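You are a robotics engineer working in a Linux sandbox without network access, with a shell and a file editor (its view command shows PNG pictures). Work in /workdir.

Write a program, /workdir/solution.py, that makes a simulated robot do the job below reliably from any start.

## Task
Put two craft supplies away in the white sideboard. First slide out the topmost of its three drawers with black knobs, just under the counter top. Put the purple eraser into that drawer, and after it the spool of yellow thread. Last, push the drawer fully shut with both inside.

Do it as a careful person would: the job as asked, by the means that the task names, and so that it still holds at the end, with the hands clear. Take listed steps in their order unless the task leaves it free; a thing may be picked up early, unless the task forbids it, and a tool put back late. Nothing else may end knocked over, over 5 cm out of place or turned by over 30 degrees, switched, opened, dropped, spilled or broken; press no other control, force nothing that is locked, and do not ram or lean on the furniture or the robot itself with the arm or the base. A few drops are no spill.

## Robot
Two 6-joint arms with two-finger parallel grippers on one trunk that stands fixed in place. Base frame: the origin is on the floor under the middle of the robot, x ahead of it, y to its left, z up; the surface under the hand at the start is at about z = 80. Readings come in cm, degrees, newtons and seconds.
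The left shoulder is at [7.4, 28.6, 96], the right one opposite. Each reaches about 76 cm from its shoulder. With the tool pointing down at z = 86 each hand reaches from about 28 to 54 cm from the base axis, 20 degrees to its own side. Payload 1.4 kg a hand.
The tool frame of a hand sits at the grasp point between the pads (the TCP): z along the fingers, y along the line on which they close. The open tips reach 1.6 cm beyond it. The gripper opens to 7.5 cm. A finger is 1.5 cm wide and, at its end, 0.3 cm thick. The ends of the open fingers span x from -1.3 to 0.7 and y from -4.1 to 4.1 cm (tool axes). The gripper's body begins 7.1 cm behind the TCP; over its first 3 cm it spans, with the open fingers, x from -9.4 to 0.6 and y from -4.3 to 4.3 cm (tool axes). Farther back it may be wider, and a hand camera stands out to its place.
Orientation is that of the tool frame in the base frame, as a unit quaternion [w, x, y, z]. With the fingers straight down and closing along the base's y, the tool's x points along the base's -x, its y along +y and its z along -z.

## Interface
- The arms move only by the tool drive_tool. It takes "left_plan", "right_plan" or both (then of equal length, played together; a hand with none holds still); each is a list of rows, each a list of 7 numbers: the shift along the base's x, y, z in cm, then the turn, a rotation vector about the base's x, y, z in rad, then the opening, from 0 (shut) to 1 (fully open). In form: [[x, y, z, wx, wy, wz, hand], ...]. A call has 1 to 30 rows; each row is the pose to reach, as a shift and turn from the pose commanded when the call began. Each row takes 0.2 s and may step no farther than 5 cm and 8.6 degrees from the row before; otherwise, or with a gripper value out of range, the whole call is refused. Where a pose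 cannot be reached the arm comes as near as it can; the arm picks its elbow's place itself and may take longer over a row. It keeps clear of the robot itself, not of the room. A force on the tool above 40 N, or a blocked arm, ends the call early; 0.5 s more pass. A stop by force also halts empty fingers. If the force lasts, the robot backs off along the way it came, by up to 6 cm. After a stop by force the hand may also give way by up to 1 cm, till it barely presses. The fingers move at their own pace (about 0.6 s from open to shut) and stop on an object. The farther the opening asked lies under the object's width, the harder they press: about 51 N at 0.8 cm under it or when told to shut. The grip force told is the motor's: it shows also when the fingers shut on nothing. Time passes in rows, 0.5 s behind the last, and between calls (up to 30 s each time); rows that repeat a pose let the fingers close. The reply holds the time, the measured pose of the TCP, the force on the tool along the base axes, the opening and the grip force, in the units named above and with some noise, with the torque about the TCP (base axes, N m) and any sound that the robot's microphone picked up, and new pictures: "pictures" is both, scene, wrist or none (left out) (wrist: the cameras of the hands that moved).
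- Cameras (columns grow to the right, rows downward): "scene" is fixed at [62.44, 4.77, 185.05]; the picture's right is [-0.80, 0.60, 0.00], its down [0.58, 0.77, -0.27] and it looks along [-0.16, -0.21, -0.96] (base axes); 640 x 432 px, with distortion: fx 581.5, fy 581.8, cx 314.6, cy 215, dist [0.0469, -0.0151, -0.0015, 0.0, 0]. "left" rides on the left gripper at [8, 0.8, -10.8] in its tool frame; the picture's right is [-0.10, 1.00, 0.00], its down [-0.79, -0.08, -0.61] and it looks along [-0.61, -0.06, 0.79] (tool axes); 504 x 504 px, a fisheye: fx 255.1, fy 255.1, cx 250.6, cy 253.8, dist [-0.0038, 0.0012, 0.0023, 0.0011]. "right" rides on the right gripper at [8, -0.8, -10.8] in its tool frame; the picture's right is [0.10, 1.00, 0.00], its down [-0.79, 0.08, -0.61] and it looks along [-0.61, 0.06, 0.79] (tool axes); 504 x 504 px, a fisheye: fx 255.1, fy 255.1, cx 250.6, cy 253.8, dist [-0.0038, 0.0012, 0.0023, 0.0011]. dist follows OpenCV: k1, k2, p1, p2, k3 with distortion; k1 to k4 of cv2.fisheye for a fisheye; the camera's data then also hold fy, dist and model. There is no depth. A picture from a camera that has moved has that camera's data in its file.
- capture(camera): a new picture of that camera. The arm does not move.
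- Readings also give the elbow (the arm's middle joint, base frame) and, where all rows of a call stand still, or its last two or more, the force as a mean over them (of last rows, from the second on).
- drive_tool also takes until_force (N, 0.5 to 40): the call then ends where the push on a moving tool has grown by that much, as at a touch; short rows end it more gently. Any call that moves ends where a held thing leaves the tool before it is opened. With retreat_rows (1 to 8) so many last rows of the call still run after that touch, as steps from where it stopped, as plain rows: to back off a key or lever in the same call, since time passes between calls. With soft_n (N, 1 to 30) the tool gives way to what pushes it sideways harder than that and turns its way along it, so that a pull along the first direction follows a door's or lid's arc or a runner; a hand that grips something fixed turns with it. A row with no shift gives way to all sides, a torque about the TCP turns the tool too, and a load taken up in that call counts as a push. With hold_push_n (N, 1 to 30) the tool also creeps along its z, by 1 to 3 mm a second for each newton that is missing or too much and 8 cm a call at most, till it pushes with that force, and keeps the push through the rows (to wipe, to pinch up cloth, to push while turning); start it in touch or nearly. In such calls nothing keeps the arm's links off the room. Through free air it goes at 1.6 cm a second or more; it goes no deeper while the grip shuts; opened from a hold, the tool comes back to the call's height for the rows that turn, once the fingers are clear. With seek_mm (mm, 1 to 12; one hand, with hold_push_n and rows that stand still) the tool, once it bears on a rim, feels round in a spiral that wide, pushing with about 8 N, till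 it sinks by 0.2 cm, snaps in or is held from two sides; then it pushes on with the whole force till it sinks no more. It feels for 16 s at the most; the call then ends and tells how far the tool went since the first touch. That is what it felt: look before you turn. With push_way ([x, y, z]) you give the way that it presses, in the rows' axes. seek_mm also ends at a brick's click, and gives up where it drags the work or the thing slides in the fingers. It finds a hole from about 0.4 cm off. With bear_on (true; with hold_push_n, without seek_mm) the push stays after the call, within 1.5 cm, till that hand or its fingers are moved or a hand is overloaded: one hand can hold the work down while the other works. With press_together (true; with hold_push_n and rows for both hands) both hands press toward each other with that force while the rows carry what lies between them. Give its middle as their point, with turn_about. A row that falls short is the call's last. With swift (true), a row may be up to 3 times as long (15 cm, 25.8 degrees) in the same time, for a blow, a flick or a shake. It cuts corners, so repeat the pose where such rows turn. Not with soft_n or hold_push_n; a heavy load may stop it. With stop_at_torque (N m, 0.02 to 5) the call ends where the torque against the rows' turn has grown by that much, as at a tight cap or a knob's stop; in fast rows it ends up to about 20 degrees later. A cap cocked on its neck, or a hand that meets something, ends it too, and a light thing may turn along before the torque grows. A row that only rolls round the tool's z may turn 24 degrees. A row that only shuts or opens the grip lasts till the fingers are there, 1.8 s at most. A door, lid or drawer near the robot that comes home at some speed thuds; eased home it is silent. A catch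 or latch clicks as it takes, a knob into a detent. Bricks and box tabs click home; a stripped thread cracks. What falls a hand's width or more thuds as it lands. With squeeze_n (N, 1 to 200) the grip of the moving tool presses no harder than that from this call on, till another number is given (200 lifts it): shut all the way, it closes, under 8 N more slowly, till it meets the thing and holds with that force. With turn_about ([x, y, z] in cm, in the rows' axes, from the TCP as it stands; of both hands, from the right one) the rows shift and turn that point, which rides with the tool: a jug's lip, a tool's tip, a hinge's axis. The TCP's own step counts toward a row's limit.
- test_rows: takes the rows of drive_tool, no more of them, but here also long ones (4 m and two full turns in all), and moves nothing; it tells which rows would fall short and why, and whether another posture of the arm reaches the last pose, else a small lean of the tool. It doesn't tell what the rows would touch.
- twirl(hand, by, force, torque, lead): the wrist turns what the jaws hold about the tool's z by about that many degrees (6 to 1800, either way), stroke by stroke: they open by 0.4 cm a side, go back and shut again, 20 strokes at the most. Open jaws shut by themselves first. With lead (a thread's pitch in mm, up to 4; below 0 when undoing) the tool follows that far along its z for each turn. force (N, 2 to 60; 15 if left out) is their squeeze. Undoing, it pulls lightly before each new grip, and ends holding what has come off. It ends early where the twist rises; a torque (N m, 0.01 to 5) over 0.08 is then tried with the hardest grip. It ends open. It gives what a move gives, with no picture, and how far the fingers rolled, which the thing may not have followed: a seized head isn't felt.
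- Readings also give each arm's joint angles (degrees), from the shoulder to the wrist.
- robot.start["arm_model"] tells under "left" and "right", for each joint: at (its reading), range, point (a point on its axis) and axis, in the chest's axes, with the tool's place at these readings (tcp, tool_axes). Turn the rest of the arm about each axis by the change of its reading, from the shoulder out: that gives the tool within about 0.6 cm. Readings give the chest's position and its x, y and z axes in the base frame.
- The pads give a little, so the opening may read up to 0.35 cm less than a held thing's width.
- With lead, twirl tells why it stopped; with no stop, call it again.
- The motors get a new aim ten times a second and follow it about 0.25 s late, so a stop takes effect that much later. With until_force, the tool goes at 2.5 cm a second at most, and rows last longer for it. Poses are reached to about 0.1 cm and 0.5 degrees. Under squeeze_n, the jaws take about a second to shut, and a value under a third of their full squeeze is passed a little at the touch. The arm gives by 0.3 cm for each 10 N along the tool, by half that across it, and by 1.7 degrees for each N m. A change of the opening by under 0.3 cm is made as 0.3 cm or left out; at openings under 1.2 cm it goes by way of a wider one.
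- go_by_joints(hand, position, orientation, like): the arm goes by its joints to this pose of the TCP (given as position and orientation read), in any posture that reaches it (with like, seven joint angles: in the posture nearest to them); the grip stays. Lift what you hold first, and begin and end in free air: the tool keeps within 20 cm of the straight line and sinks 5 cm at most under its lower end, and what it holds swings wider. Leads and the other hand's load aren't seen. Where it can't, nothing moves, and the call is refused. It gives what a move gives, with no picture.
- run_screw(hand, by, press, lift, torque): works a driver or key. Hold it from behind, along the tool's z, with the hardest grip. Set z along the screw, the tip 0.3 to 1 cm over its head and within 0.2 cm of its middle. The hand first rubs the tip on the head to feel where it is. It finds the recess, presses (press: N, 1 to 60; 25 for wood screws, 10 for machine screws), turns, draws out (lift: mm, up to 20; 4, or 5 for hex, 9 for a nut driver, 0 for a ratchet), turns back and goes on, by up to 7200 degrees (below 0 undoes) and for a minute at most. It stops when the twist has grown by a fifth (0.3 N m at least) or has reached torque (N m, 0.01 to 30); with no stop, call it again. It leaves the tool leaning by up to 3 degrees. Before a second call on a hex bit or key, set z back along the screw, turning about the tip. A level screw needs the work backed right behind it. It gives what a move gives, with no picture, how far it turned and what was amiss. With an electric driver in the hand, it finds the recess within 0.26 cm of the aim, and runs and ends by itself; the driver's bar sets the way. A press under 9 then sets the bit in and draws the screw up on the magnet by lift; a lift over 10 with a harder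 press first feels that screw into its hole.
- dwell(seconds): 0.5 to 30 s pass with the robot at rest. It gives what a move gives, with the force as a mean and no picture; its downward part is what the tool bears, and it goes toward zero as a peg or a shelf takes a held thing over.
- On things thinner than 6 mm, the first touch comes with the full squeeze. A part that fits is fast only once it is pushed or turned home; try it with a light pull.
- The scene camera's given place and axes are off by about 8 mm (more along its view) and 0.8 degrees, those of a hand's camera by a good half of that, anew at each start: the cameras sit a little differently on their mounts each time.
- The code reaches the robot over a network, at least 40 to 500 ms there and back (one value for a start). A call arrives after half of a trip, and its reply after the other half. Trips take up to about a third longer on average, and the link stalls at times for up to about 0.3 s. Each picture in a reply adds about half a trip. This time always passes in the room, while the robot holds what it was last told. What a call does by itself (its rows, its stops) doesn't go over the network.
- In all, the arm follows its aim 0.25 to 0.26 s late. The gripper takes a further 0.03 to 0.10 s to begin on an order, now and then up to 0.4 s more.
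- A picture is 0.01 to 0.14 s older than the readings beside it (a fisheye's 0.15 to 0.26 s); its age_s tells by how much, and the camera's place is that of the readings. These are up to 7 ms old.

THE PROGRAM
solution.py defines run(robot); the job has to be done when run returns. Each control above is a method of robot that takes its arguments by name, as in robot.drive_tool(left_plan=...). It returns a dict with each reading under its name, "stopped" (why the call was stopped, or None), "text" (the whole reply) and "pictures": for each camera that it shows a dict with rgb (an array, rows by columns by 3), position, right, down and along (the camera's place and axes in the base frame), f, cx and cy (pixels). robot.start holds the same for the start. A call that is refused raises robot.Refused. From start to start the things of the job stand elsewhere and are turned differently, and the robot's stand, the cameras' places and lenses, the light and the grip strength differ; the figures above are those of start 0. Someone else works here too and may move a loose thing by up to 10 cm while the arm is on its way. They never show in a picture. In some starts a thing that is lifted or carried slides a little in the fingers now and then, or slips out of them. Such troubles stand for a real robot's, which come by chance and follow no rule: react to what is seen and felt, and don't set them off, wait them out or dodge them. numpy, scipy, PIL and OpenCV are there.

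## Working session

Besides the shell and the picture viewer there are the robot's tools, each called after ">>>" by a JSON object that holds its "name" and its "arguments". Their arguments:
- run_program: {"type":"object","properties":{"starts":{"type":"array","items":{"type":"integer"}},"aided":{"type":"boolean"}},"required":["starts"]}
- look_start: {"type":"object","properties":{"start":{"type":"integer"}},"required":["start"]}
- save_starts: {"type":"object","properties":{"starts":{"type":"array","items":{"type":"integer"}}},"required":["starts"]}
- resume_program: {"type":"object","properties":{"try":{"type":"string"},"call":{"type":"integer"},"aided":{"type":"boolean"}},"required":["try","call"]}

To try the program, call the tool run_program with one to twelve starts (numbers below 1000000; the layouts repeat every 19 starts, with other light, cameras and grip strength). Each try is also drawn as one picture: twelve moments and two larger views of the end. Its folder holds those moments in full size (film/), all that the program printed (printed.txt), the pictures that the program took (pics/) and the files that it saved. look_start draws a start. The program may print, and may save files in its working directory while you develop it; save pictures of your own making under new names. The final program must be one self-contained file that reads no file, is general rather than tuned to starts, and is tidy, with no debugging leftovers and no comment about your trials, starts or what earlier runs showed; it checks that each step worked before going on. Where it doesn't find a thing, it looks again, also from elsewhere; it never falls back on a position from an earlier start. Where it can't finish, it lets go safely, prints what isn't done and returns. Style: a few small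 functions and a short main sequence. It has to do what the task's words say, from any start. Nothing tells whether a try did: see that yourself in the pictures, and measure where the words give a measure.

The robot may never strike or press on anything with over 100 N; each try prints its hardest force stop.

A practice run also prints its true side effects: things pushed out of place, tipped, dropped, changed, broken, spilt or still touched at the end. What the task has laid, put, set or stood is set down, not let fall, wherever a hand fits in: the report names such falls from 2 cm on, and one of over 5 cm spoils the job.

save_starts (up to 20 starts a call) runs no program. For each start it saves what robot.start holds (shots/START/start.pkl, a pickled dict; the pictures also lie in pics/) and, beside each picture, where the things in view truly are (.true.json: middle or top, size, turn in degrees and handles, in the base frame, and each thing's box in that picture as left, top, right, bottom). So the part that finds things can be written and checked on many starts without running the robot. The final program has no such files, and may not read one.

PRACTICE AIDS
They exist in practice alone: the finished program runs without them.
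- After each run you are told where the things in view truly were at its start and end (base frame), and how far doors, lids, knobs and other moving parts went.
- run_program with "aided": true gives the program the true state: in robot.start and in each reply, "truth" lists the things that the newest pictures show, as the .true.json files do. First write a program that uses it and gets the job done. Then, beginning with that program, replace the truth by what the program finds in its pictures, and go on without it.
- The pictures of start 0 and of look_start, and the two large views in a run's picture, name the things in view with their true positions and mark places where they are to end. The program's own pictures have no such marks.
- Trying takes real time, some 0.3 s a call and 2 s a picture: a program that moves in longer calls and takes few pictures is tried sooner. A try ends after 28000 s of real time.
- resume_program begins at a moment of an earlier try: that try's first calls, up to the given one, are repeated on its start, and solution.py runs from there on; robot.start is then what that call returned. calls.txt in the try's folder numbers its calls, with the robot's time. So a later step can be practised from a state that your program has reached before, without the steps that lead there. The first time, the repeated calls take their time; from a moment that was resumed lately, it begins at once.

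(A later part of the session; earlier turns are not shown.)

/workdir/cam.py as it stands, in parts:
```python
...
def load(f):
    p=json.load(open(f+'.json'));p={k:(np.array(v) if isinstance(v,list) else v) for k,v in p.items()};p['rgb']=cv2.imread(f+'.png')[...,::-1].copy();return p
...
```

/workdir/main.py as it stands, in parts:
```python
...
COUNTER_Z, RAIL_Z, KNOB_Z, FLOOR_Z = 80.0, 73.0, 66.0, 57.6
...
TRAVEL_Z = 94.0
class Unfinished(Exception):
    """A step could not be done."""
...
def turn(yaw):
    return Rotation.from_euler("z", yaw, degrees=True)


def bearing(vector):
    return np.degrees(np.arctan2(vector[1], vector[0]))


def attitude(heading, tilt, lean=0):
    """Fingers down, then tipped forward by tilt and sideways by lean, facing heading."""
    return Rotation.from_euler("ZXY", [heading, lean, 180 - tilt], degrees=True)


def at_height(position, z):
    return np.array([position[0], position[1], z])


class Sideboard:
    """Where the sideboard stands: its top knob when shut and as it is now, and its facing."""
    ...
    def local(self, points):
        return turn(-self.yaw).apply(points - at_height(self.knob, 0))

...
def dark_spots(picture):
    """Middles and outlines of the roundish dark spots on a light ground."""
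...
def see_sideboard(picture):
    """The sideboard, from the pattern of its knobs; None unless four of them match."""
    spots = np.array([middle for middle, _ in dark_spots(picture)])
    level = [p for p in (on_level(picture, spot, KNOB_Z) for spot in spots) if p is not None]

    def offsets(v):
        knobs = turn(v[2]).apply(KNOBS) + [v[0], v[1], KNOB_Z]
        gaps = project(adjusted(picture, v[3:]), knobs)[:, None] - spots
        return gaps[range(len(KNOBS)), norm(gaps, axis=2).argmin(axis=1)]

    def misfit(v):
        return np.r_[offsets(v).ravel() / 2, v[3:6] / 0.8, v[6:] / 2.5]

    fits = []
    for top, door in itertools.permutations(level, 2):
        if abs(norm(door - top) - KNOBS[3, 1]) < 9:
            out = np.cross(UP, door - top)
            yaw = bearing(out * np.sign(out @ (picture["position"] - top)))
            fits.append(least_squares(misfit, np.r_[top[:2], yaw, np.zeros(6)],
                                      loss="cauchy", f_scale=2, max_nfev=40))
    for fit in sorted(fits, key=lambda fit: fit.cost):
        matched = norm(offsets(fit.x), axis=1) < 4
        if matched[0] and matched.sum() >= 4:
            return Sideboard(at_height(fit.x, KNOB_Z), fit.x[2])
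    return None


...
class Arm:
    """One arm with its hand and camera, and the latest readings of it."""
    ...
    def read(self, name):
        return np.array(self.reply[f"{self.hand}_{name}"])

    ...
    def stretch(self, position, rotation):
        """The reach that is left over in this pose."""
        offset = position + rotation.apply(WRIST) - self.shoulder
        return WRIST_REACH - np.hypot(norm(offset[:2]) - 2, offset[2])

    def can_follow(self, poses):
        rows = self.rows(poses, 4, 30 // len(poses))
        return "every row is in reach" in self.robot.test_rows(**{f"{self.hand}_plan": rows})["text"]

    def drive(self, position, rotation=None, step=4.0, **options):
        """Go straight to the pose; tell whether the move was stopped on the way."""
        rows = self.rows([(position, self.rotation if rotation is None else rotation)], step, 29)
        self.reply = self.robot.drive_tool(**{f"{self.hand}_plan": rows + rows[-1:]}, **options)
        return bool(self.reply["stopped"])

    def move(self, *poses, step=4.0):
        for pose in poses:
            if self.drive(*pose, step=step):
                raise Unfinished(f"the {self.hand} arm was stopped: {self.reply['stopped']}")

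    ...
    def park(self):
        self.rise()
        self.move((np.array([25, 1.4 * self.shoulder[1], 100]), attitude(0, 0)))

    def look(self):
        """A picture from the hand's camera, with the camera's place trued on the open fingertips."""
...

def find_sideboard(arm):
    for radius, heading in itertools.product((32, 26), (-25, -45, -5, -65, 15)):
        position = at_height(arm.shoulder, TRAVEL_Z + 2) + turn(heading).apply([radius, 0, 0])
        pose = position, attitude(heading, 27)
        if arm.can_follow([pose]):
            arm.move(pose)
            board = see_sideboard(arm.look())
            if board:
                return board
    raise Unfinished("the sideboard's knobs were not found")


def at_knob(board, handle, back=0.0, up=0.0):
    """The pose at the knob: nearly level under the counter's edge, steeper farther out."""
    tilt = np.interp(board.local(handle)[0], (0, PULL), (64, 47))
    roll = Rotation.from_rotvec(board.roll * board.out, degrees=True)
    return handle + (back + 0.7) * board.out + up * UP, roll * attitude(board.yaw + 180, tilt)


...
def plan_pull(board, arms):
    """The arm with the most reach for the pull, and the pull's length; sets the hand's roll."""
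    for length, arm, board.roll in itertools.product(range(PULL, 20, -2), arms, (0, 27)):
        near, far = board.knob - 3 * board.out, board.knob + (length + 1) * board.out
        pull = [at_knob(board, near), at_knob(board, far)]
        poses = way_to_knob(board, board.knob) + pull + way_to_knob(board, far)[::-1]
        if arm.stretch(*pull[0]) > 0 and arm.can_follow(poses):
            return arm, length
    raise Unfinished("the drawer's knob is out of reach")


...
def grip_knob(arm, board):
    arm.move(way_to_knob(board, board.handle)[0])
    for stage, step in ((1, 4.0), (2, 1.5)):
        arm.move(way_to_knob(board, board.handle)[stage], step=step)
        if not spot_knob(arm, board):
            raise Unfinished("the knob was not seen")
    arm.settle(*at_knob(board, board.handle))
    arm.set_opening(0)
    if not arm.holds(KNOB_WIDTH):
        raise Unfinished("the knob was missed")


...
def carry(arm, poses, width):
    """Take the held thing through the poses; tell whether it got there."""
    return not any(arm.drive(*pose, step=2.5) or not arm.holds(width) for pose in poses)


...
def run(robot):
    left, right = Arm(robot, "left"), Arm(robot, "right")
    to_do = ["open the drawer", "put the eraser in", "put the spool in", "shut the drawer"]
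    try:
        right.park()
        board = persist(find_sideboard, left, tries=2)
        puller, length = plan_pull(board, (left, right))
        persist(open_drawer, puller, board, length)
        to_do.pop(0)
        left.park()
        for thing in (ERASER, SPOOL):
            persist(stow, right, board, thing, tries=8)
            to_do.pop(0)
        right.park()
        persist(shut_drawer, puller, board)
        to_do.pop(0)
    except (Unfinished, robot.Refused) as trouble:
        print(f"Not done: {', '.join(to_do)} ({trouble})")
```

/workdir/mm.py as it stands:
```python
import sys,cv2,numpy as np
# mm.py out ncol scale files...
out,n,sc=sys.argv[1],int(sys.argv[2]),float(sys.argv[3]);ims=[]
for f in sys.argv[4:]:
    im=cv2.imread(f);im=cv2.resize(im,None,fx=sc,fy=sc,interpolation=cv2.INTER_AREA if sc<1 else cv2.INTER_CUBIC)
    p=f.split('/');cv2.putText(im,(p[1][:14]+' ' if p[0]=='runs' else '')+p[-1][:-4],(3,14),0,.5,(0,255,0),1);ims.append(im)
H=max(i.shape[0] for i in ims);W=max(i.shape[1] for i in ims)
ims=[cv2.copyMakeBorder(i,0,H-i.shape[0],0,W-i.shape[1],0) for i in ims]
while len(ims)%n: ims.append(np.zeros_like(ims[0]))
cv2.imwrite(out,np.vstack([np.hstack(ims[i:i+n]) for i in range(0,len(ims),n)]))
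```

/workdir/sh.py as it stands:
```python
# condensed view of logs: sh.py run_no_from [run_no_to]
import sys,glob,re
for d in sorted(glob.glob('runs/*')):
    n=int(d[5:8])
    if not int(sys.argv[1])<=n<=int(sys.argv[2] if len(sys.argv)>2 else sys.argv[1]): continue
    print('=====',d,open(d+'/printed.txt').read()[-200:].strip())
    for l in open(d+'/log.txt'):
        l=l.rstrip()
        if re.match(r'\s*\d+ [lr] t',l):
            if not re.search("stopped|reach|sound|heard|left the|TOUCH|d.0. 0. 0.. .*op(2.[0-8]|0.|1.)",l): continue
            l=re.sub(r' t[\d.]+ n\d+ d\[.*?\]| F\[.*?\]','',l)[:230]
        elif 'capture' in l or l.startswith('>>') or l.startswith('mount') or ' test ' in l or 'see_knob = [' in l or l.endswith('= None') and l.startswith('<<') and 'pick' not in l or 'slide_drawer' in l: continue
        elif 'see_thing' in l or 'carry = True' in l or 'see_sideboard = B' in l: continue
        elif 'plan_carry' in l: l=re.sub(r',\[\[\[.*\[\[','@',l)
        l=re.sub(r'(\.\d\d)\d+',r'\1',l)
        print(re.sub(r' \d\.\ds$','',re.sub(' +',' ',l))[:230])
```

>>> {"name": "run_program", "arguments": {"starts": [29,30,31,32,33,34,35,36], "aided": true}}

```text
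start 29: the program ran to its end; ended at 163 s after 125 calls; force stops 0; side effects: none; picture: runs/017_start29/film.png
truly, at the start (base frame, cm): top sideboard drawer middle [70.4, -20.9, 62.7], slid to 0.0 (shut 0.0, open 40.8); eraser middle [60.3, -28.8, 80.6], turned 51.0 degrees; thread spool middle [54.5, -20.4, 82.2], turned 24.0 degrees; teaspoon middle [46.7, -35.3, 80.7], turned -45.0 degrees; red patch middle [58.3, -23.0, 80.0], its own corners [[62.2, -8.4, 80.0], [43.3, -24.8, 80.0], [54.5, -37.6, 80.0], [73.4, -21.2, 80.0]], 100% lying open; heart pattern middle [28.6, -54.1, 80.0], its own corners [[31.1, -36.1, 80.0], [10.8, -57.8, 80.0], [26.2, -72.1, 80.0], [46.5, -50.4, 80.0]], 100% lying open; lint roller middle [53.4, -51.3, 82.6], turned -45.0 degrees; bead bowl middle [63.6, -45.2, 82.6], turned -135.0 degrees
truly, at the end (base frame, cm): top sideboard drawer middle [70.4, -20.9, 62.7], slid to -0.0 (shut 0.0, open 40.8); press dial middle [70.8, -1.5, 85.0], turned to 0.0 degrees (shut 0.0, open 270.0); heart pattern middle [28.6, -54.1, 80.0], its own corners [[31.1, -36.1, 80.0], [10.8, -57.8, 80.0], [26.2, -72.1, 80.0], [46.5, -50.4, 80.0]], 100% lying open; red patch middle [58.3, -23.0, 80.0], its own corners [[62.2, -8.4, 80.0], [43.3, -24.8, 80.0], [54.5, -37.6, 80.0], [73.4, -21.2, 80.0]], 100% lying open; press power key middle [75.9, 2.6, 83.2], slid to -0.0 (shut 0.0, open 0.2); teaspoon middle [46.7, -35.3, 80.7], turned -45.0 degrees; lint roller middle [53.4, -51.3, 82.6], turned -45.0 degrees; button middle [51.8, -71.5, 87.2], turned -135.0 degrees; button middle [49.0, -74.3, 87.2], turned -95.0 degrees; thread spool middle [44.5, -78.6, 89.2], turned -135.0 degrees; bead bowl middle [63.6,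 -45.2, 82.6], turned -135.0 degrees; pot lid middle [51.4, -72.2, 83.0], turned -135.0 degrees; heat press middle [96.0, 0.9, 86.7], turned -135.0 degrees; small buttons drawer middle [52.5, -75.0, 88.5], slid to 0.0 (shut 0.0, open 9.0)
truly, parts that move: top sideboard drawer slides from 0 (shut) to 408 (open) mm: 0 at the start, 0 to 250.1 on the way, -0 at the end; small buttons drawer slides from 0 (shut) to 90 (open) mm: 0 at the start, 0 to 0 on the way, 0 at the end; press dial turns from 0 (shut) to 270 (open) degrees: 0 at the start, 0 to 0 on the way, 0 at the end; press power key slides from 0 (shut) to 2 (open) mm: -0 at the start, -0 to -0 on the way, -0 at the end; middle sideboard drawer slides from 0 (shut) to 408 (open) mm: 0 at the start, 0 to 0 on the way, 0 at the end; small stones drawer slides from 0 (shut) to 90 (open) mm: 0 at the start, 0 to 0 on the way, 0 at the end

start 30: the program ran to its end; ended at 32 s after 22 calls; force stops 4, the hardest at 82 N; side effects: none; picture: runs/017_start30/film.png
truly, at the start (base frame, cm): top sideboard drawer middle [70.4, -20.9, 62.7], slid to 0.0 (shut 0.0, open 40.8); eraser middle [55.9, -29.2, 80.6], turned -11.0 degrees; thread spool middle [60.0, -18.5, 82.2], turned -158.0 degrees; teaspoon middle [46.7, -35.4, 80.7], turned -45.0 degrees; red patch middle [58.3, -23.0, 80.0], its own corners [[62.2, -8.4, 80.0], [43.3, -24.8, 80.0], [54.5, -37.6, 80.0], [73.3, -21.2, 80.0]], 100% lying open; heart pattern middle [28.6, -54.1, 80.0], its own corners [[31.1, -36.1, 80.0], [10.8, -57.8, 80.0], [26.2, -72.1, 80.0], [46.4, -50.4, 80.0]], 100% lying open; bead bowl middle [63.6, -45.3, 82.6], turned -135.0 degrees; lint roller middle [53.4, -51.3, 82.6], turned -45.0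 degrees
truly, at the end (base frame, cm): top sideboard drawer middle [70.4, -20.9, 62.7], slid to 0.0 (shut 0.0, open 40.8); eraser middle [55.9, -29.2, 80.6], turned -11.0 degrees; thread spool middle [59.9, -18.5, 82.2], turned -158.0 degrees; red patch middle [58.4, -23.0, 80.1], its own corners [[62.1, -8.4, 80.0], [43.4, -24.6, 80.0], [54.4, -37.6, 80.0], [73.3, -21.2, 80.0]], 100% lying open; teaspoon middle [46.7, -35.4, 80.7], turned -45.0 degrees; bead bowl middle [63.6, -45.3, 82.6], turned -135.0 degrees; press dial middle [70.8, -1.5, 85.0], turned to 0.0 degrees (shut 0.0, open 270.0); lid middle [79.2, -39.6, 90.4], turned -135.0 degrees; lint roller middle [53.4, -51.3, 82.6], turned -45.0 degrees; bead jar middle [79.2, -39.6, 85.4], turned -135.0 degrees; press power key middle [75.9, 2.6, 83.2], slid to -0.0 (shut 0.0, open 0.2); heart pattern middle [28.6, -54.1, 80.0], its own corners [[31.1, -36.1, 80.0], [10.8, -57.8, 80.0], [26.2, -72.1, 80.0], [46.4, -50.4, 80.0]], 100% lying open
truly, parts that move: top sideboard drawer slides from 0 (shut) to 408 (open) mm: 0 at the start, 0 to 0 on the way, 0 at the end; small buttons drawer slides from 0 (shut) to 90 (open) mm: 0 at the start, 0 to 0 on the way, 0 at the end; press dial turns from 0 (shut) to 270 (open) degrees: 0 at the start, 0 to 0 on the way, 0 at the end; press power key slides from 0 (shut) to 2 (open) mm: -0 at the start, -0 to -0 on the way, -0 at the end
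open_drawer: the right arm was stopped: stopped in row 5 (right hand): the force on the tool passed its limit at 61 N (the readings are from after the stop); the commanded pose is now the measured one
open_drawer: the right arm was stopped: stopped in row 7 (right hand): the force on the tool passed its limit at 48 N (the readings are from after the stop); the commanded pose is now the measured one
open_drawer: the right arm was stopped: stopped in row 6 (right hand): the force on the tool passed its limit at 53 N (the readings are from after the stop); the commanded pose is now the measured one
open_drawer: the right arm was stopped: stopped in row 6 (right hand): the force on the tool passed its limit at 82 N (the readings are from after the stop); the commanded pose is now the measured one
Not done: open the drawer, put the eraser in, put the spool in, shut the drawer (open_drawer failed 4 times)

start 31: the program ran to its end; ended at 155 s after 114 calls; force stops 0; side effects: none; picture: runs/017_start31/film.png
truly, at the start (base frame, cm): top sideboard drawer middle [70.4, -20.9, 62.7], slid to 0.0 (shut 0.0, open 40.8); eraser middle [56.4, -23.5, 80.6], turned 118.0 degrees; thread spool middle [64.5, -24.0, 82.2], turned 129.0 degrees; heart pattern middle [28.6, -54.1, 80.0], its own corners [[31.1, -36.1, 80.0], [10.8, -57.8, 80.0], [26.2, -72.1, 80.0], [46.5, -50.4, 80.0]], 100% lying open; teaspoon middle [46.7, -35.3, 80.7], turned -45.0 degrees; thread spool middle [44.5, -78.6, 89.2], turned -135.0 degrees; lint roller middle [53.4, -51.3, 82.6], turned -45.0 degrees; pot lid middle [51.4, -72.2, 83.0], turned -135.0 degrees; small buttons drawer middle [52.5, -75.0, 88.5], slid to 0.0 (shut 0.0, open 9.0); small thread drawer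 middle [45.3, -82.2, 88.5], slid to 0.0 (shut 0.0, open 9.0); thread spool middle [43.9, -83.6, 89.2], turned -85.0 degrees; trimmings box middle [49.2, -78.8, 86.4], turned -135.0 degrees; small stones drawer middle [52.5, -75.0, 82.2], slid to 0.0 (shut 0.0, open 9.0); small spares drawer middle [45.3, -82.2, 82.2], slid to 0.0 (shut 0.0, open 9.0); bead bowl middle [63.6, -45.2, 82.6], turned -135.0 degrees; pot lid middle [53.5, -77.7, 83.0], turned -135.0 degrees
truly, at the end (base frame, cm): top sideboard drawer middle [70.4, -20.9, 62.7], slid to -0.0 (shut 0.0, open 40.8); press dial middle [70.8, -1.5, 85.0], turned to 0.0 degrees (shut 0.0, open 270.0); heart pattern middle [28.6, -54.1, 80.0], its own corners [[31.1, -36.1, 80.0], [10.8, -57.8, 80.0], [26.2, -72.1, 80.0], [46.5, -50.4, 80.0]], 100% lying open; red patch middle [58.3, -23.0, 80.0], its own corners [[62.2, -8.4, 80.0], [43.3, -24.8, 80.0], [54.5, -37.6, 80.0], [73.4, -21.2, 80.0]], 100% lying open; press power key middle [75.9, 2.6, 83.2], slid to -0.0 (shut 0.0, open 0.2); teaspoon middle [46.7, -35.3, 80.7], turned -45.0 degrees; lint roller middle [53.4, -51.3, 82.6], turned -45.0 degrees; button middle [51.8, -71.5, 87.2], turned -135.0 degrees; button middle [49.0, -74.3, 87.2], turned -95.0 degrees; bead bowl middle [63.6, -45.2, 82.6], turned -135.0 degrees; thread spool middle [44.5, -78.6, 89.2], turned -135.0 degrees; heat press middle [96.0, 0.9, 86.7], turned -135.0 degrees; pot lid middle [51.4, -72.2, 83.0], turned -135.0 degrees
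truly, parts that move: top sideboard drawer slides from 0 (shut) to 408 (open) mm: 0 at the start, 0 to 253.4 on the way, -0 at the end; small buttons drawer slides from 0 (shut) to 90 (open) mm: 0 at the start, 0 to 0 on the way, 0 at the end; small thread drawer slides from 0 (shut) to 90 (open) mm: 0 at the start, 0 to 0 on the way, 0 at the end; small stones drawer slides from 0 (shut) to 90 (open) mm: 0 at the start, 0 to 0 on the way, 0 at the end; small spares drawer slides from 0 (shut) to 90 (open) mm: 0 at the start, 0 to 0 on the way, 0 at the end; press dial turns from 0 (shut) to 270 (open) degrees: 0 at the start, 0 to 0 on the way, 0 at the end; press power key slides from 0 (shut) to 2 (open) mm: -0 at the start, -0 to -0 on the way, -0 at the end; middle sideboard drawer slides from 0 (shut) to 408 (open) mm: 0 at the start, 0 to 0 on the way, 0 at the end

start 32: the program ran to its end; ended at 8 s after 13 calls; force stops 0; side effects: none; picture: runs/017_start32/film.png
truly, at the start (base frame, cm): top sideboard drawer middle [66.9, -31.5, 62.7], slid to 0.0 (shut 0.0, open 40.8); eraser middle [44.5, -32.2, 80.6], turned 143.0 degrees; thread spool middle [61.2, -36.5, 82.2], turned -45.0 degrees; teaspoon middle [43.1, -46.0, 80.7], turned -45.0 degrees; red patch middle [54.8, -33.6, 80.0], its own corners [[58.7, -19.0, 80.0], [39.8, -35.4, 80.0], [50.9, -48.2, 80.0], [69.8, -31.8, 80.0]], 100% lying open; heart pattern middle [25.1, -64.7, 80.0], its own corners [[27.6, -46.7, 80.0], [7.3, -68.4, 80.0], [22.7, -82.7, 80.0], [42.9, -61.0, 80.0]], 100% lying open; bead bowl middle [60.1, -55.9, 82.6], turned -135.0 degrees; lint roller middle [49.9, -61.9, 82.6], turned -45.0 degrees; press dial middle [67.3, -12.1, 85.0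], turned to 0.0 degrees (shut 0.0, open 270.0)
truly, at the end (base frame, cm): top sideboard drawer middle [66.9, -31.5, 62.7], slid to 0.0 (shut 0.0, open 40.8); eraser middle [44.5, -32.2, 80.6], turned 143.0 degrees; thread spool middle [61.2, -36.5, 82.2], turned -45.0 degrees; teaspoon middle [43.1, -46.0, 80.7], turned -45.0 degrees; heart pattern middle [25.1, -64.7, 80.0], its own corners [[27.6, -46.7, 80.0], [7.3, -68.4, 80.0], [22.7, -82.7, 80.0], [42.9, -61.0, 80.0]], 100% lying open; red patch middle [54.8, -33.6, 80.0], its own corners [[58.7, -19.0, 80.0], [39.8, -35.4, 80.0], [50.9, -48.2, 80.0], [69.8, -31.8, 80.0]], 100% lying open; lint roller middle [49.9, -61.9, 82.6], turned -45.0 degrees; bead bowl middle [60.1, -55.9, 82.6], turned -135.0 degrees; press dial middle [67.3, -12.1, 85.0], turned to 0.0 degrees (shut 0.0, open 270.0)
truly, parts that move: top sideboard drawer slides from 0 (shut) to 408 (open) mm: 0 at the start, 0 to 0 on the way, 0 at the end; press dial turns from 0 (shut) to 270 (open) degrees: 0 at the start, 0 to 0 on the way, 0 at the end
Not done: open the drawer, put the eraser in, put the spool in, shut the drawer (the drawer's knob is out of reach)

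start 33: the program ran to its end; ended at 186 s after 129 calls; force stops 0; side effects: none; picture: runs/017_start33/film.png
truly, at the start (base frame, cm): top sideboard drawer middle [70.4, -20.9, 62.7], slid to 0.0 (shut 0.0, open 40.8); eraser middle [54.0, -16.0, 80.6], turned -158.0 degrees; thread spool middle [62.7, -24.2, 82.2], turned 95.0 degrees; heart pattern middle [28.6, -54.1, 80.0], its own corners [[31.1, -36.1, 80.0], [10.8, -57.8, 80.0], [26.2, -72.1, 80.0], [46.5, -50.4, 80.0]], 100% lying open; teaspoon middle [46.7, -35.3, 80.7], turned -45.0 degrees; thread spool middle [44.5, -78.6, 89.2], turned -135.0 degrees; lint roller middle [53.4, -51.3, 82.6], turned -45.0 degrees; pot lid middle [51.4, -72.2, 83.0], turned -135.0 degrees; small buttons drawer middle [52.5, -75.0, 88.5], slid to 0.0 (shut 0.0, open 9.0); small thread drawer middle [45.3, -82.2, 88.5], slid to 0.0 (shut 0.0, open 9.0); thread spool middle [43.9, -83.6, 89.2], turned -85.0 degrees; trimmings box middle [49.2, -78.8, 86.4], turned -135.0 degrees; small stones drawer middle [52.5, -75.0, 82.2], slid to 0.0 (shut 0.0, open 9.0); small spares drawer middle [45.3, -82.2, 82.2], slid to 0.0 (shut 0.0, open 9.0); pot lid middle [53.5, -77.7, 83.0], turned -135.0 degrees
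truly, at the end (base frame, cm): top sideboard drawer middle [70.4, -20.9, 62.7], slid to -0.0 (shut 0.0, open 40.8); press dial middle [70.8, -1.5, 85.0], turned to 0.0 degrees (shut 0.0, open 270.0); heart pattern middle [28.6, -54.1, 80.0], its own corners [[31.1, -36.1, 80.0], [10.8, -57.8, 80.0], [26.2, -72.1, 80.0], [46.5, -50.4, 80.0]], 100% lying open; red patch middle [58.3, -23.0, 80.0], its own corners [[62.2, -8.3, 80.0], [43.3, -24.8, 80.0], [54.5, -37.6, 80.0], [73.3, -21.2, 80.0]], 100% lying open; press power key middle [75.9, 2.6, 83.2], slid to -0.0 (shut 0.0, open 0.2); teaspoon middle [46.7, -35.3, 80.7], turned -45.0 degrees; lint roller middle [53.4, -51.3, 82.6], turned -45.0 degrees; button middle [49.0, -74.3, 87.2], turned -95.0 degrees; thread spool middle [44.5, -78.6, 89.2], turned -135.0 degrees; bead bowl middle [63.6, -45.2, 82.6], turned -135.0 degrees; heat press middle [96.0, 0.9, 86.7], turned -135.0 degrees; pot lid middle [51.4, -72.2, 83.0], turned -135.0 degrees
truly, parts that move: top sideboard drawer slides from 0 (shut) to 408 (open) mm: 0 at the start, 0 to 246.1 on the way, -0 at the end; small buttons drawer slides from 0 (shut) to 90 (open) mm: 0 at the start, 0 to 0 on the way, 0 at the end; small thread drawer slides from 0 (shut) to 90 (open) mm: 0 at the start, 0 to 0 on the way, 0 at the end; small stones drawer slides from 0 (shut) to 90 (open) mm: 0 at the start, 0 to 0 on the way, 0 at the end; small spares drawer slides from 0 (shut) to 90 (open) mm: 0 at the start, 0 to 0 on the way, 0 at the end; press dial turns from 0 (shut) to 270 (open) degrees: 0 at the start, 0 to 0 on the way, 0 at the end; press power key slides from 0 (shut) to 2 (open) mm: -0 at the start, -0 to -0 on the way, -0 at the end; middle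 sideboard drawer slides from 0 (shut) to 408 (open) mm: 0 at the start, 0 to 0 on the way, 0 at the end

start 34: the program ran to its end; ended at 161 s after 124 calls; force stops 0; side effects: none; picture: runs/017_start34/film.png
truly, at the start (base frame, cm): top sideboard drawer middle [70.4, -20.9, 62.7], slid to 0.0 (shut 0.0, open 40.8); eraser middle [56.4, -14.3, 80.6], turned 67.0 degrees; thread spool middle [60.5, -22.2, 82.2], turned 118.0 degrees; heart pattern middle [28.6, -54.1, 80.0], its own corners [[31.1, -36.1, 80.0], [10.8, -57.8, 80.0], [26.2, -72.1, 80.0], [46.5, -50.4, 80.0]], 100% lying open; teaspoon middle [46.7, -35.3, 80.7], turned -45.0 degrees; thread spool middle [44.5, -78.6, 89.2], turned -135.0 degrees; lint roller middle [53.4, -51.3, 82.6], turned -45.0 degrees; pot lid middle [51.4, -72.2, 83.0], turned -135.0 degrees; small buttons drawer middle [52.5, -75.0, 88.5], slid to 0.0 (shut 0.0, open 9.0); small thread drawer middle [45.3, -82.2, 88.5], slid to 0.0 (shut 0.0, open 9.0); thread spool middle [43.9, -83.6, 89.2], turned -85.0 degrees; trimmings box middle [49.2, -78.8, 86.4], turned -135.0 degrees; small stones drawer middle [52.5, -75.0, 82.2], slid to 0.0 (shut 0.0, open 9.0); small spares drawer middle [45.3, -82.2, 82.2], slid to 0.0 (shut 0.0, open 9.0); bead bowl middle [63.6, -45.2, 82.6], turned -135.0 degrees; pot lid middle [53.5, -77.7, 83.0], turned -135.0 degrees
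truly, at the end (base frame, cm): top sideboard drawer middle [70.4, -20.9, 62.7], slid to -0.0 (shut 0.0, open 40.8); press dial middle [70.8, -1.5, 85.0], turned to 0.0 degrees (shut 0.0, open 270.0); heart pattern middle [28.6, -54.1, 80.0], its own corners [[31.1, -36.1, 80.0], [10.8, -57.8, 80.0], [26.2, -72.1, 80.0], [46.5, -50.4, 80.0]], 100% lying open; red patch middle [58.3, -22.9, 80.0], its own corners [[61.9, -8.3, 80.0], [43.3, -24.9, 80.0], [54.6, -37.6, 80.0], [73.3, -20.9, 80.0]], 100% lying open; press power key middle [75.9, 2.6, 83.2], slid to -0.0 (shut 0.0, open 0.2); teaspoon middle [46.7, -35.3, 80.7], turned -45.0 degrees; lint roller middle [53.4, -51.3, 82.6], turned -45.0 degrees; button middle [49.0, -74.3, 87.2], turned -95.0 degrees; bead bowl middle [63.6, -45.2, 82.6], turned -135.0 degrees; thread spool middle [44.5, -78.6, 89.2], turned -135.0 degrees; heat press middle [96.0, 0.9, 86.7], turned -135.0 degrees; pot lid middle [51.4, -72.2, 83.0], turned -135.0 degrees; small buttons drawer middle [52.5, -75.0, 88.5], slid to 0.0 (shut 0.0, open 9.0)
truly, parts that move: top sideboard drawer slides from 0 (shut) to 408 (open) mm: 0 at the start, 0 to 251.8 on the way, -0 at the end; small buttons drawer slides from 0 (shut) to 90 (open) mm: 0 at the start, 0 to 0 on the way, 0 at the end; small thread drawer slides from 0 (shut) to 90 (open) mm: 0 at the start, 0 to 0 on the way, 0 at the end; small stones drawer slides from 0 (shut) to 90 (open) mm: 0 at the start, 0 to 0 on the way, 0 at the end; small spares drawer slides from 0 (shut) to 90 (open) mm: 0 at the start, 0 to 0 on the way, 0 at the end; press dial turns from 0 (shut) to 270 (open) degrees: 0 at the start, 0 to 0 on the way, 0 at the end; press power key slides from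 0 (shut) to 2 (open) mm: -0 at the start, -0 to -0 on the way, -0 at the end; middle sideboard drawer slides from 0 (shut) to 408 (open) mm: 0 at the start, 0 to 0 on the way, 0 at the end

start 35: the program ran to its end; ended at 182 s after 131 calls; force stops 0; side effects: none; picture: runs/017_start35/film.png
truly, at the start (base frame, cm): top sideboard drawer middle [70.4, -20.9, 62.7], slid to 0.0 (shut 0.0, open 40.8); eraser middle [57.3, -15.3, 80.6], turned -159.0 degrees; thread spool middle [60.3, -22.8, 82.2], turned 123.0 degrees; teaspoon middle [46.7, -35.3, 80.7], turned -45.0 degrees; red patch middle [58.3, -23.0, 80.0], its own corners [[62.2, -8.4, 80.0], [43.3, -24.8, 80.0], [54.5, -37.6, 80.0], [73.4, -21.2, 80.0]], 100% lying open; heart pattern middle [28.6, -54.1, 80.0], its own corners [[31.1, -36.1, 80.0], [10.8, -57.8, 80.0], [26.2, -72.1, 80.0], [46.5, -50.4, 80.0]], 100% lying open; bead bowl middle [63.6, -45.2, 82.6], turned -135.0 degrees; lint roller middle [53.4, -51.3, 82.6], turned -45.0 degrees
truly, at the end (base frame, cm): top sideboard drawer middle [70.4, -20.9, 62.7], slid to 0.0 (shut 0.0, open 40.8); press dial middle [70.8, -1.5, 85.0], turned to 0.0 degrees (shut 0.0, open 270.0); heart pattern middle [28.6, -54.1, 80.0], its own corners [[31.1, -36.1, 80.0], [10.8, -57.8, 80.0], [26.2, -72.1, 80.0], [46.5, -50.4, 80.0]], 100% lying open; red patch middle [58.3, -23.0, 80.0], its own corners [[62.2, -8.4, 80.0], [43.3, -24.8, 80.0], [54.5, -37.6, 80.0], [73.4, -21.2, 80.0]], 100% lying open; press power key middle [75.9, 2.6, 83.2], slid to -0.0 (shut 0.0, open 0.2); teaspoon middle [46.7, -35.3, 80.7], turned -45.0 degrees; lint roller middle [53.4, -51.3, 82.6], turned -45.0 degrees; thread spool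 middle [44.5, -78.6, 89.2], turned -135.0 degrees; bead bowl middle [63.6, -45.2, 82.6], turned -135.0 degrees; pot lid middle [51.4, -72.2, 83.0], turned -135.0 degrees; heat press middle [96.0, 0.9, 86.7], turned -135.0 degrees; small buttons drawer middle [52.5, -75.0, 88.5], slid to 0.0 (shut 0.0, open 9.0)
truly, parts that move: top sideboard drawer slides from 0 (shut) to 408 (open) mm: 0 at the start, 0 to 250.9 on the way, 0 at the end; small buttons drawer slides from 0 (shut) to 90 (open) mm: 0 at the start, 0 to 0 on the way, 0 at the end; press dial turns from 0 (shut) to 270 (open) degrees: 0 at the start, 0 to 0 on the way, 0 at the end; press power key slides from 0 (shut) to 2 (open) mm: -0 at the start, -0 to -0 on the way, -0 at the end; middle sideboard drawer slides from 0 (shut) to 408 (open) mm: 0 at the start, 0 to 0 on the way, 0 at the end

start 36: the program ran to its end; ended at 37 s after 22 calls; force stops 4, the hardest at 78 N; side effects: none; picture: runs/017_start36/film.png
truly, at the start (base frame, cm): top sideboard drawer middle [70.4, -20.9, 62.7], slid to 0.0 (shut 0.0, open 40.8); eraser middle [51.5, -24.6, 80.6], turned 5.0 degrees; thread spool middle [65.7, -20.6, 82.2], turned 23.0 degrees; teaspoon middle [46.7, -35.3, 80.7], turned -45.0 degrees; red patch middle [58.3, -23.0, 80.0], its own corners [[62.2, -8.4, 80.0], [43.3, -24.8, 80.0], [54.5, -37.6, 80.0], [73.4, -21.2, 80.0]], 100% lying open; heart pattern middle [28.6, -54.1, 80.0], its own corners [[31.1, -36.1, 80.0], [10.8, -57.8, 80.0], [26.2, -72.1, 80.0], [46.5, -50.4, 80.0]], 100% lying open; bead bowl middle [63.6, -45.2, 82.6], turned -135.0 degrees; lint roller middle [53.4, -51.3, 82.6], turned -45.0 degrees
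truly, at the end (base frame, cm): top sideboard drawer middle [70.4, -20.9, 62.7], slid to 0.0 (shut 0.0, open 40.8); eraser middle [51.5, -24.6, 80.6], turned 5.0 degrees; thread spool middle [65.7, -20.6, 82.2], turned 23.0 degrees; red patch middle [58.3, -23.0, 80.0], its own corners [[62.2, -8.4, 80.0], [43.3, -24.8, 80.0], [54.5, -37.6, 80.0], [73.3, -21.2, 80.0]], 100% lying open; teaspoon middle [46.7, -35.3, 80.7], turned -45.0 degrees; press dial middle [70.8, -1.5, 85.0], turned to 0.0 degrees (shut 0.0, open 270.0); bead bowl middle [63.6, -45.2, 82.6], turned -135.0 degrees; lid middle [79.2, -39.6, 90.4], turned -135.0 degrees; bead jar middle [79.2, -39.6, 85.4], turned -135.0 degrees; press power key middle [75.9, 2.6, 83.2], slid to -0.0 (shut 0.0, open 0.2); lint roller middle [53.4, -51.3, 82.6], turned -45.0 degrees; heat press cord middle [96.2, -25.1, 81.3]; heart pattern middle [28.6, -54.1, 80.0], its own corners [[31.1, -36.1, 80.0], [10.8, -57.8, 80.0], [26.2, -72.1, 80.0], [46.5, -50.4, 80.0]], 100% lying open; pen pot middle [65.8, -62.9, 84.9], turned -135.0 degrees
truly, parts that move: top sideboard drawer slides from 0 (shut) to 408 (open) mm: 0 at the start, 0 to 0 on the way, 0 at the end; small buttons drawer slides from 0 (shut) to 90 (open) mm: 0 at the start, 0 to 0 on the way, 0 at the end; press dial turns from 0 (shut) to 270 (open) degrees: 0 at the start, 0 to 0 on the way, 0 at the end; press power key slides from 0 (shut) to 2 (open) mm: -0 at the start, -0 to -0 on the way, -0 at the end
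open_drawer: the right arm was stopped: stopped in row 5 (right hand): the force on the tool passed its limit at 78 N (the readings are from after the stop); the commanded pose is now the measured one
open_drawer: the right arm was stopped: stopped in row 6 (right hand): the force on the tool passed its limit at 76 N (the readings are from after the stop); the commanded pose is now the measured one
open_drawer: the right arm was stopped: stopped in row 6 (right hand): the force on the tool passed its limit at 40 N (the readings are from after the stop); the commanded pose is now the measured one
open_drawer: the right arm was stopped: stopped in row 7 (right hand): the force on the tool passed its limit at 65 N (the readings are from after the stop); the commanded pose is now the measured one
Not done: open the drawer, put the eraser in, put the spool in, shut the drawer (open_drawer failed 4 times)
```

```bash
cd /workdir && grep -H "see_sideboard" runs/017*/log.txt | cut -c1-110; python mm.py tmp/a.png 3 0.9 $(for s in 30 32 36; do ls runs/017_start$s/pics/*left.png | grep -v /000_ | head -1; done)
```

```text
runs/017_start29/log.txt:   see_sideboard = B([57.52 -8.34 66.  ] h[57.52 -8.34 66.  ] y133.5 p0.00) 0.5s
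runs/017_start30/log.txt:   see_sideboard = B([ 59.97 -10.88  66.  ] h[ 59.97 -10.88  66.  ] y-133.7 p0.00) 0.
runs/017_start31/log.txt:   see_sideboard = B([59.17 -6.94 66.  ] h[59.17 -6.94 66.  ] y138.3 p0.00) 0.2s
runs/017_start32/log.txt:   see_sideboard = B([ 53.95 -19.58  66.  ] h[ 53.95 -19.58  66.  ] y134.7 p0.00) 0.3
runs/017_start33/log.txt:   see_sideboard = B([57.67 -8.34 66.  ] h[57.67 -8.34 66.  ] y133.9 p0.00) 0.4s
runs/017_start34/log.txt:   see_sideboard = B([59.38 -6.86 66.  ] h[59.38 -6.86 66.  ] y139.7 p0.00) 0.4s
runs/017_start35/log.txt:   see_sideboard = B([57.85 -8.35 66.  ] h[57.85 -8.35 66.  ] y135.4 p0.00) 0.4s
runs/017_start36/log.txt:   see_sideboard = B([61.96 -8.63 66.  ] h[61.96 -8.63 66.  ] y-129.5 p0.00) 0.5s
```

View /workdir/tmp/a.png

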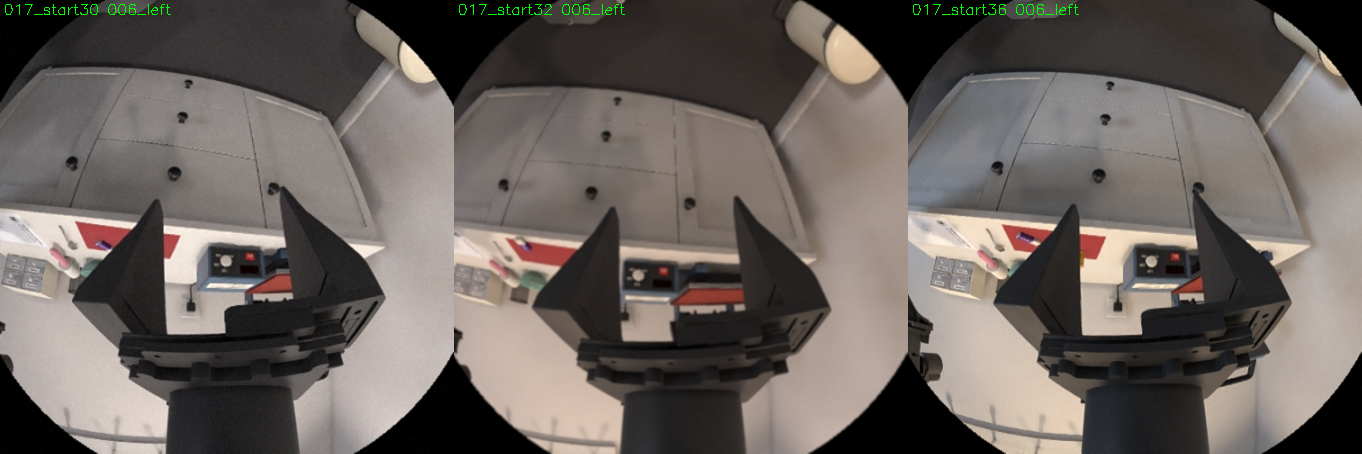

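```bash
cd /workdir && grep " test " runs/017_start32/log.txt | cut -c1-170; cat > t6.py <<'E'
import numpy as np,main as M,cam,glob,sys
np.set_printoptions(precision=1,suppress=True,linewidth=200)
for s in (30,36):
    f=sorted(x for x in glob.glob(f'runs/017_start{s}/pics/*left.png') if '/000_' not in x)[0][:-4]
    p=cam.load(f);print(s,p['position'],[(m.round(),round(o.mean(),1)) for m,o in M.dark_spots(p)])
a=M.Arm.__new__(M.Arm);a.shoulder=np.array([7.4,28.6,96]);B=M.Sideboard(np.array([53.95,-19.58,66]),134.7)
for d in (0,-1,-2,-3):print(d,a.stretch(*M.at_knob(B,B.knob+d*B.out)))
E
python t6.py; python sh.py 17 | grep -E "=====|close_in|-> |lower 8" | grep -v "lower 8[3-9]" | cut -c1-130 | grep -v stopped
```

```text
  6 test right hand would fall short: row 18, 19, 20 (row 18: the arm would meet the other arm; short by 4.6 cm and 3.0 degrees; no clear posture reaches the l
  7 test right hand would fall short: row 14, 15, 16, 17, 18, 19, 20 (row 14: joint 4 at its end (1 is at the shoulder); short by 7.0 cm and 4.0 degrees; no cl
  8 test right hand would fall short: row 18, 19, 20 (row 18: the arm would meet the other arm; short by 4.9 cm and 3.0 degrees; no clear posture reaches the l
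  9 test right hand would fall short: row 14, 15, 16, 17, 18, 19, 20 (row 14: joint 4 at its end (1 is at the shoulder); short by 4.9 cm and 3.0 degrees; no cl
 10 test right hand would fall short: row 18, 19, 20 (row 18: the arm would meet the other arm; short by 3.8 cm and 2.0 degrees; no clear posture reaches the l
 11 test right hand would fall short: row 14, 15, 16, 17, 18, 19, 20 (row 14: joint 4 at its end (1 is at the shoulder); short by 3.2 cm and 2.0 degrees; no cl
 12 test right hand would fall short: row 18, 19, 20 (row 18: the arm would meet the other arm; short by 2.6 cm and 2.0 degrees; no clear posture reaches the l
 13 test right hand would fall short: row 14, 15, 16, 17, 18, 19, 20 (row 14: joint 4 at its end (1 is at the shoulder); short by 1.1 cm and 1.0 degrees; no cl
30 [ 24.6  22.2 102.2] [(array([224., 408.]), np.float64(7.3)), (array([193., 193.]), np.float64(7.6)), (array([ 80., 181.]), np.float64(7.4)), (array([202., 130.]), np.float64(5.9)), (array([209.,  93.]), np.float64(4.4))]
36 [ 24.6  22.1 102.2] [(array([235., 409.]), np.float64(7.3)), (array([298., 402.]), np.float64(5.1)), (array([ 67., 300.]), np.float64(3.7)), (array([212., 195.]), np.float64(7.7)), (array([100., 186.]), np.float64(7.2)), (array([219., 132.]), np.float64(5.8)), (array([224.,  95.]), np.float64(4.4))]
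0 3.7243457478575124
-1 2.7788189754544845
-2 1.8311369862985387
-3 0.8814220235762278
===== runs/017_start29 
<< close_in = [[ 59.36 -29.67 81.4 ],R(h52 t33 l0)]
 lower 82.54 from [ 59.48 -29.55 83.79] z: 83.49 83.48 83.28 83.01 82.61 to [ 59.67 -29.62 82.61] = False op 4.1
 lower 81.94 from [ 59.66 -29.58 82.44] z: 82.28 81.99 to [ 59.69 -29.6 81.99] = False op 3.09
 43 r -> [59.72, -29.6, 81.94] op2.09/50
<< close_in = [[ 54.32 -20.29 81.09],R(h11 t45 l0)]
 lower 82.69 from [ 55. -20.1 83.26] z: 83.04 82.74 to [ 55. -20.12 82.74] = False op 3.59
 89 r -> [55.04, -20.15, 82.71] op2.57/50
120 l -> [57.18, -7.3, 64.33] op3.35/50 {'until_force': 13} TOUCH heard: click
===== runs/017_start30 at 82 N (the readings are from after the stop); the commanded pose is now the measured one
===== runs/017_start31 
<< close_in = [[ 56.09 -23.29 82.47],R(h-47 t33 l0)]
 40 r -> [56.03, -23.28, 82.91] op2.08/56
<< close_in = [[ 64.69 -23.96 81.99],R(h6 t45 l0)]
 81 r -> [64.63, -24.03, 83.5] op2.55/56
109 l -> [56.34, -7.29, 65.56] op3.4/56 {'until_force': 13} TOUCH heard: click
===== runs/017_start32 Not done: open the drawer, put the eraser in, put the spool in, shut the drawer (the drawer's knob is out o
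===== runs/017_start33 
<< close_in = [[ 54.58 -15.8 81.19],R(h22 t27 l0)]
 lower 82.34 from [ 54.77 -15.69 83.81] z: 83.63 83.48 83.24 83.05 82.62 82.33 to [ 55.12 -15.46 82.33] = False op 4.11
 lower 81.74 from [ 55.12 -15.46 82.33] z: 82.11 81.82 to [ 55.13 -15.49 81.82] = False op 3.09
 44 r -> [55.02, -15.5, 81.67] op2.08/58
<< close_in = [[ 62.77 -24.54 80.96],R(h6 t45 l0)]
 lower 82.56 from [ 63.39 -24.31 83.23] z: 83.02 82.66 82.42 to [ 63.32 -24.37 82.42] = False op 3.56
 92 r -> [63.43, -24.35, 82.36] op2.55/59
124 l -> [56.76, -7.33, 64.84] op3.41/58 {'until_force': 13} TOUCH heard: click
===== runs/017_start34 
<< close_in = [[ 55.94 -15.17 81.28],R(h66 t27 l0)]
 lower 82.42 from [ 55.91 -15.15 83.28] z: 83.18 83.01 82.64 82.50 to [ 56.09 -15.12 82.5 ] = False op 4.1
 lower 81.82 from [ 56.09 -15.12 82.47] z: 82.19 81.82 to [ 56.02 -15.12 81.82] = False op 3.1
 42 r -> [56.17, -15.12, 81.73] op2.11/52
<< close_in = [[ 60.67 -21.88 81.33],R(h8 t39 l0)]
 lower 82.93 from [ 61.26 -22.08 83.32] z: 83.05 82.95 to [ 61.42 -22.06 82.95] = False op 3.59
 90 r -> [61.41, -22.06, 82.88] op2.53/52
119 l -> [56.04, -7.06, 66.05] op3.4/52 {'until_force': 13} TOUCH heard: click
===== runs/017_start35 
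 15 l -> [38.43, 10.4, 66.4] op7.48/0 left hand out of reach, approached as far as the arm can: row 1 (row 1: the arm can't take t
<< close_in = [[ 58.15 -15.39 81.51],R(h24 t27 l0)]
 lower 82.65 from [ 58.55 -15.27 84.13] z: 84.16 83.75 83.59 83.24 82.92 82.74 82.60 to [ 58.76 -15.26 82.6 ] = False op 4.1
 lower 82.05 from [ 58.65 -15.24 82.28] z: 82.20 82.10 to [ 58.65 -15.23 82.1 ] = False op 3.1
 45 r -> [58.67, -15.21, 82.11] op2.07/59
<< close_in = [[ 60.46 -23.18 81.23],R(h8 t39 l0)]
 lower 82.82 from [ 60.97 -23.15 83.34] z: 83.18 82.77 to [ 61.03 -23.14 82.77] = False op 3.58
 94 r -> [61.04, -23.14, 82.72] op2.54/59
126 l -> [55.98, -7.5, 66.02] op3.39/59 {'until_force': 13} TOUCH heard: click
===== runs/017_start36 at 65 N (the readings are from after the stop); the commanded pose is now the measured one
```

```bash
cd /workdir && grep -B3 -A2 "can't take" runs/017_start35/log.txt | cut -c1-420; cp main.py tmp/main_v4.py; python - <<'E'
s=open('main.py').read()
s=s.replace('''    """The sideboard, from the pattern of its knobs; None unless four of them match."""
''','''    """The sideboard, from the pattern of its knobs; None unless four match on a front in view."""
''')
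s=s.replace('''        matched = norm(offsets(fit.x), axis=1) < 4
        if matched[0] and matched.sum() >= 4:
            return Sideboard(at_height(fit.x, KNOB_Z), fit.x[2])
''','''        board = Sideboard(at_height(fit.x, KNOB_Z), fit.x[2])
        matched = norm(offsets(fit.x), axis=1) < 4
        out, side, _ = board.local(picture["position"])
        if matched[0] and matched.sum() >= 4 and out > 0.7 * abs(side):
            return board
''')
a=s.index('def find_sideboard(');b=s.index('def at_knob(')
s=s[:a]+'''def find_sideboard(arm):
    """Look for the sideboard from one place after another, till two views agree on it."""
    found = []
    for radius, heading in itertools.product((32, 26), (-25, -42, -10, -58, 8)):
        position = at_height(arm.shoulder, TRAVEL_Z + 2) + turn(heading).apply([radius, 0, 0])
        pose = position, attitude(heading, 35)
        if arm.can_follow([pose]):
            arm.move(pose)
            board = see_sideboard(arm.look())
            for other in found if board else []:
                if norm(board.knob - other.knob) < 5 and board.out @ other.out > 0.99:
                    return Sideboard((board.knob + other.knob) / 2, bearing(board.out + other.out))
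            found += [board] if board else []
    raise Unfinished("the sideboard's knobs were not found")


'''+s[b:]
s=s.replace('board.knob - 3 * board.out, board.knob + (length','board.knob - 2 * board.out, board.knob + (length')
s=s.replace('''        puller, length = plan_pull(board, (left, right))
''','''        left.park()
        puller, length = plan_pull(board, (left, right))
''')
s=s.replace('def drive(self, position, rotation=None, step=4.0, **options):','def drive(self, position, rotation=None, step=2.5, **options):')
s=s.replace('def move(self, *poses, step=4.0):','def move(self, *poses, step=2.5):')
s=s.replace('for stage, step in ((1, 4.0), (2, 1.5)):','for stage, step in ((1, 2.0), (2, 1.2)):')
s=s.replace('arm.drive(*pose, step=2.5) or','arm.drive(*pose) or')
open('main.py','w').write(s)
E
cat > t7.py <<'E'
import numpy as np,main as M,cam,glob,sys,re
np.set_printoptions(precision=1,suppress=True,linewidth=200)
for d in sorted(glob.glob('runs/01[5-7]*')):
    f=sorted(x for x in glob.glob(d+'/pics/*left.png') if '/000_' not in x)[0][:-4]
    b=M.see_sideboard(cam.load(f));print(d[5:],None if b is None else (b.knob[:2],round(b.yaw%360)),end='; ')
E
python t7.py
```

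```text
>> slide_drawer left B([56.5  -8.17 66.76] h[56.5  -8.17 66.76] y135.4 p0.00) 27
 14 l t24.9 n28 d[-19.22  18.96   0.  ] -> [38.16, 10.57, 66.32] F[6.0, -6.0, -5.5] op3.41/59 {'soft_n': 6} 
<< slide_drawer = None
 15 l t27.7 n2 d[0. 0. 0.] -> [38.43, 10.4, 66.4] F[0.3, -0.3, -1.8] op7.48/0   left hand out of reach, approached as far as the arm can: row 1 (row 1: the arm can't take that pose from this posture; short by 0.0 cm and 4.0 degrees)
 16 l t28.8 n2 d[-2.12  1.89  1.02] -> [34.15, 13.4, 66.44] F[-0.7, -0.7, -4.0] op7.48/0  
 17 capture left er[57.3, -15.3, 80.6]y-159.0 th[60.3, -22.8, 82.2]y123.0
015_start1 (array([ 51.6, -15.4]), 138); 015_start2 (array([56.9, -8.2]), 134); 015_start3 (array([58.3, -7.6]), 134); 015_start5 (array([62.2, -4.4]), 136); 016_start2 (array([56.9, -8.2]), 134); 016_start7 (array([56.4, -9.5]), 133); 016_start8 (array([57.4, -8.7]), 133); 016_start9 (array([58. , -8.2]), 135); 017_start29 (array([58.2, -8.7]), 134); 017_start30 (array([56.1, -8.8]), 134); 017_start31 (array([58.9, -6.7]), 138); 017_start32 (array([ 53.5, -19.6]), 135); 017_start33 (array([58.1, -8.7]), 134); 017_start34 (array([60. , -7.2]), 140); 017_start35 (array([57.7, -8.7]), 135); 017_start36 (array([58.2, -6.6]), 139); 
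```

```bash
cd /workdir && cat main.py dbg.py > solution.py && python -c "import ast;ast.parse(open('solution.py').read())"
```

```text
(no output)
```

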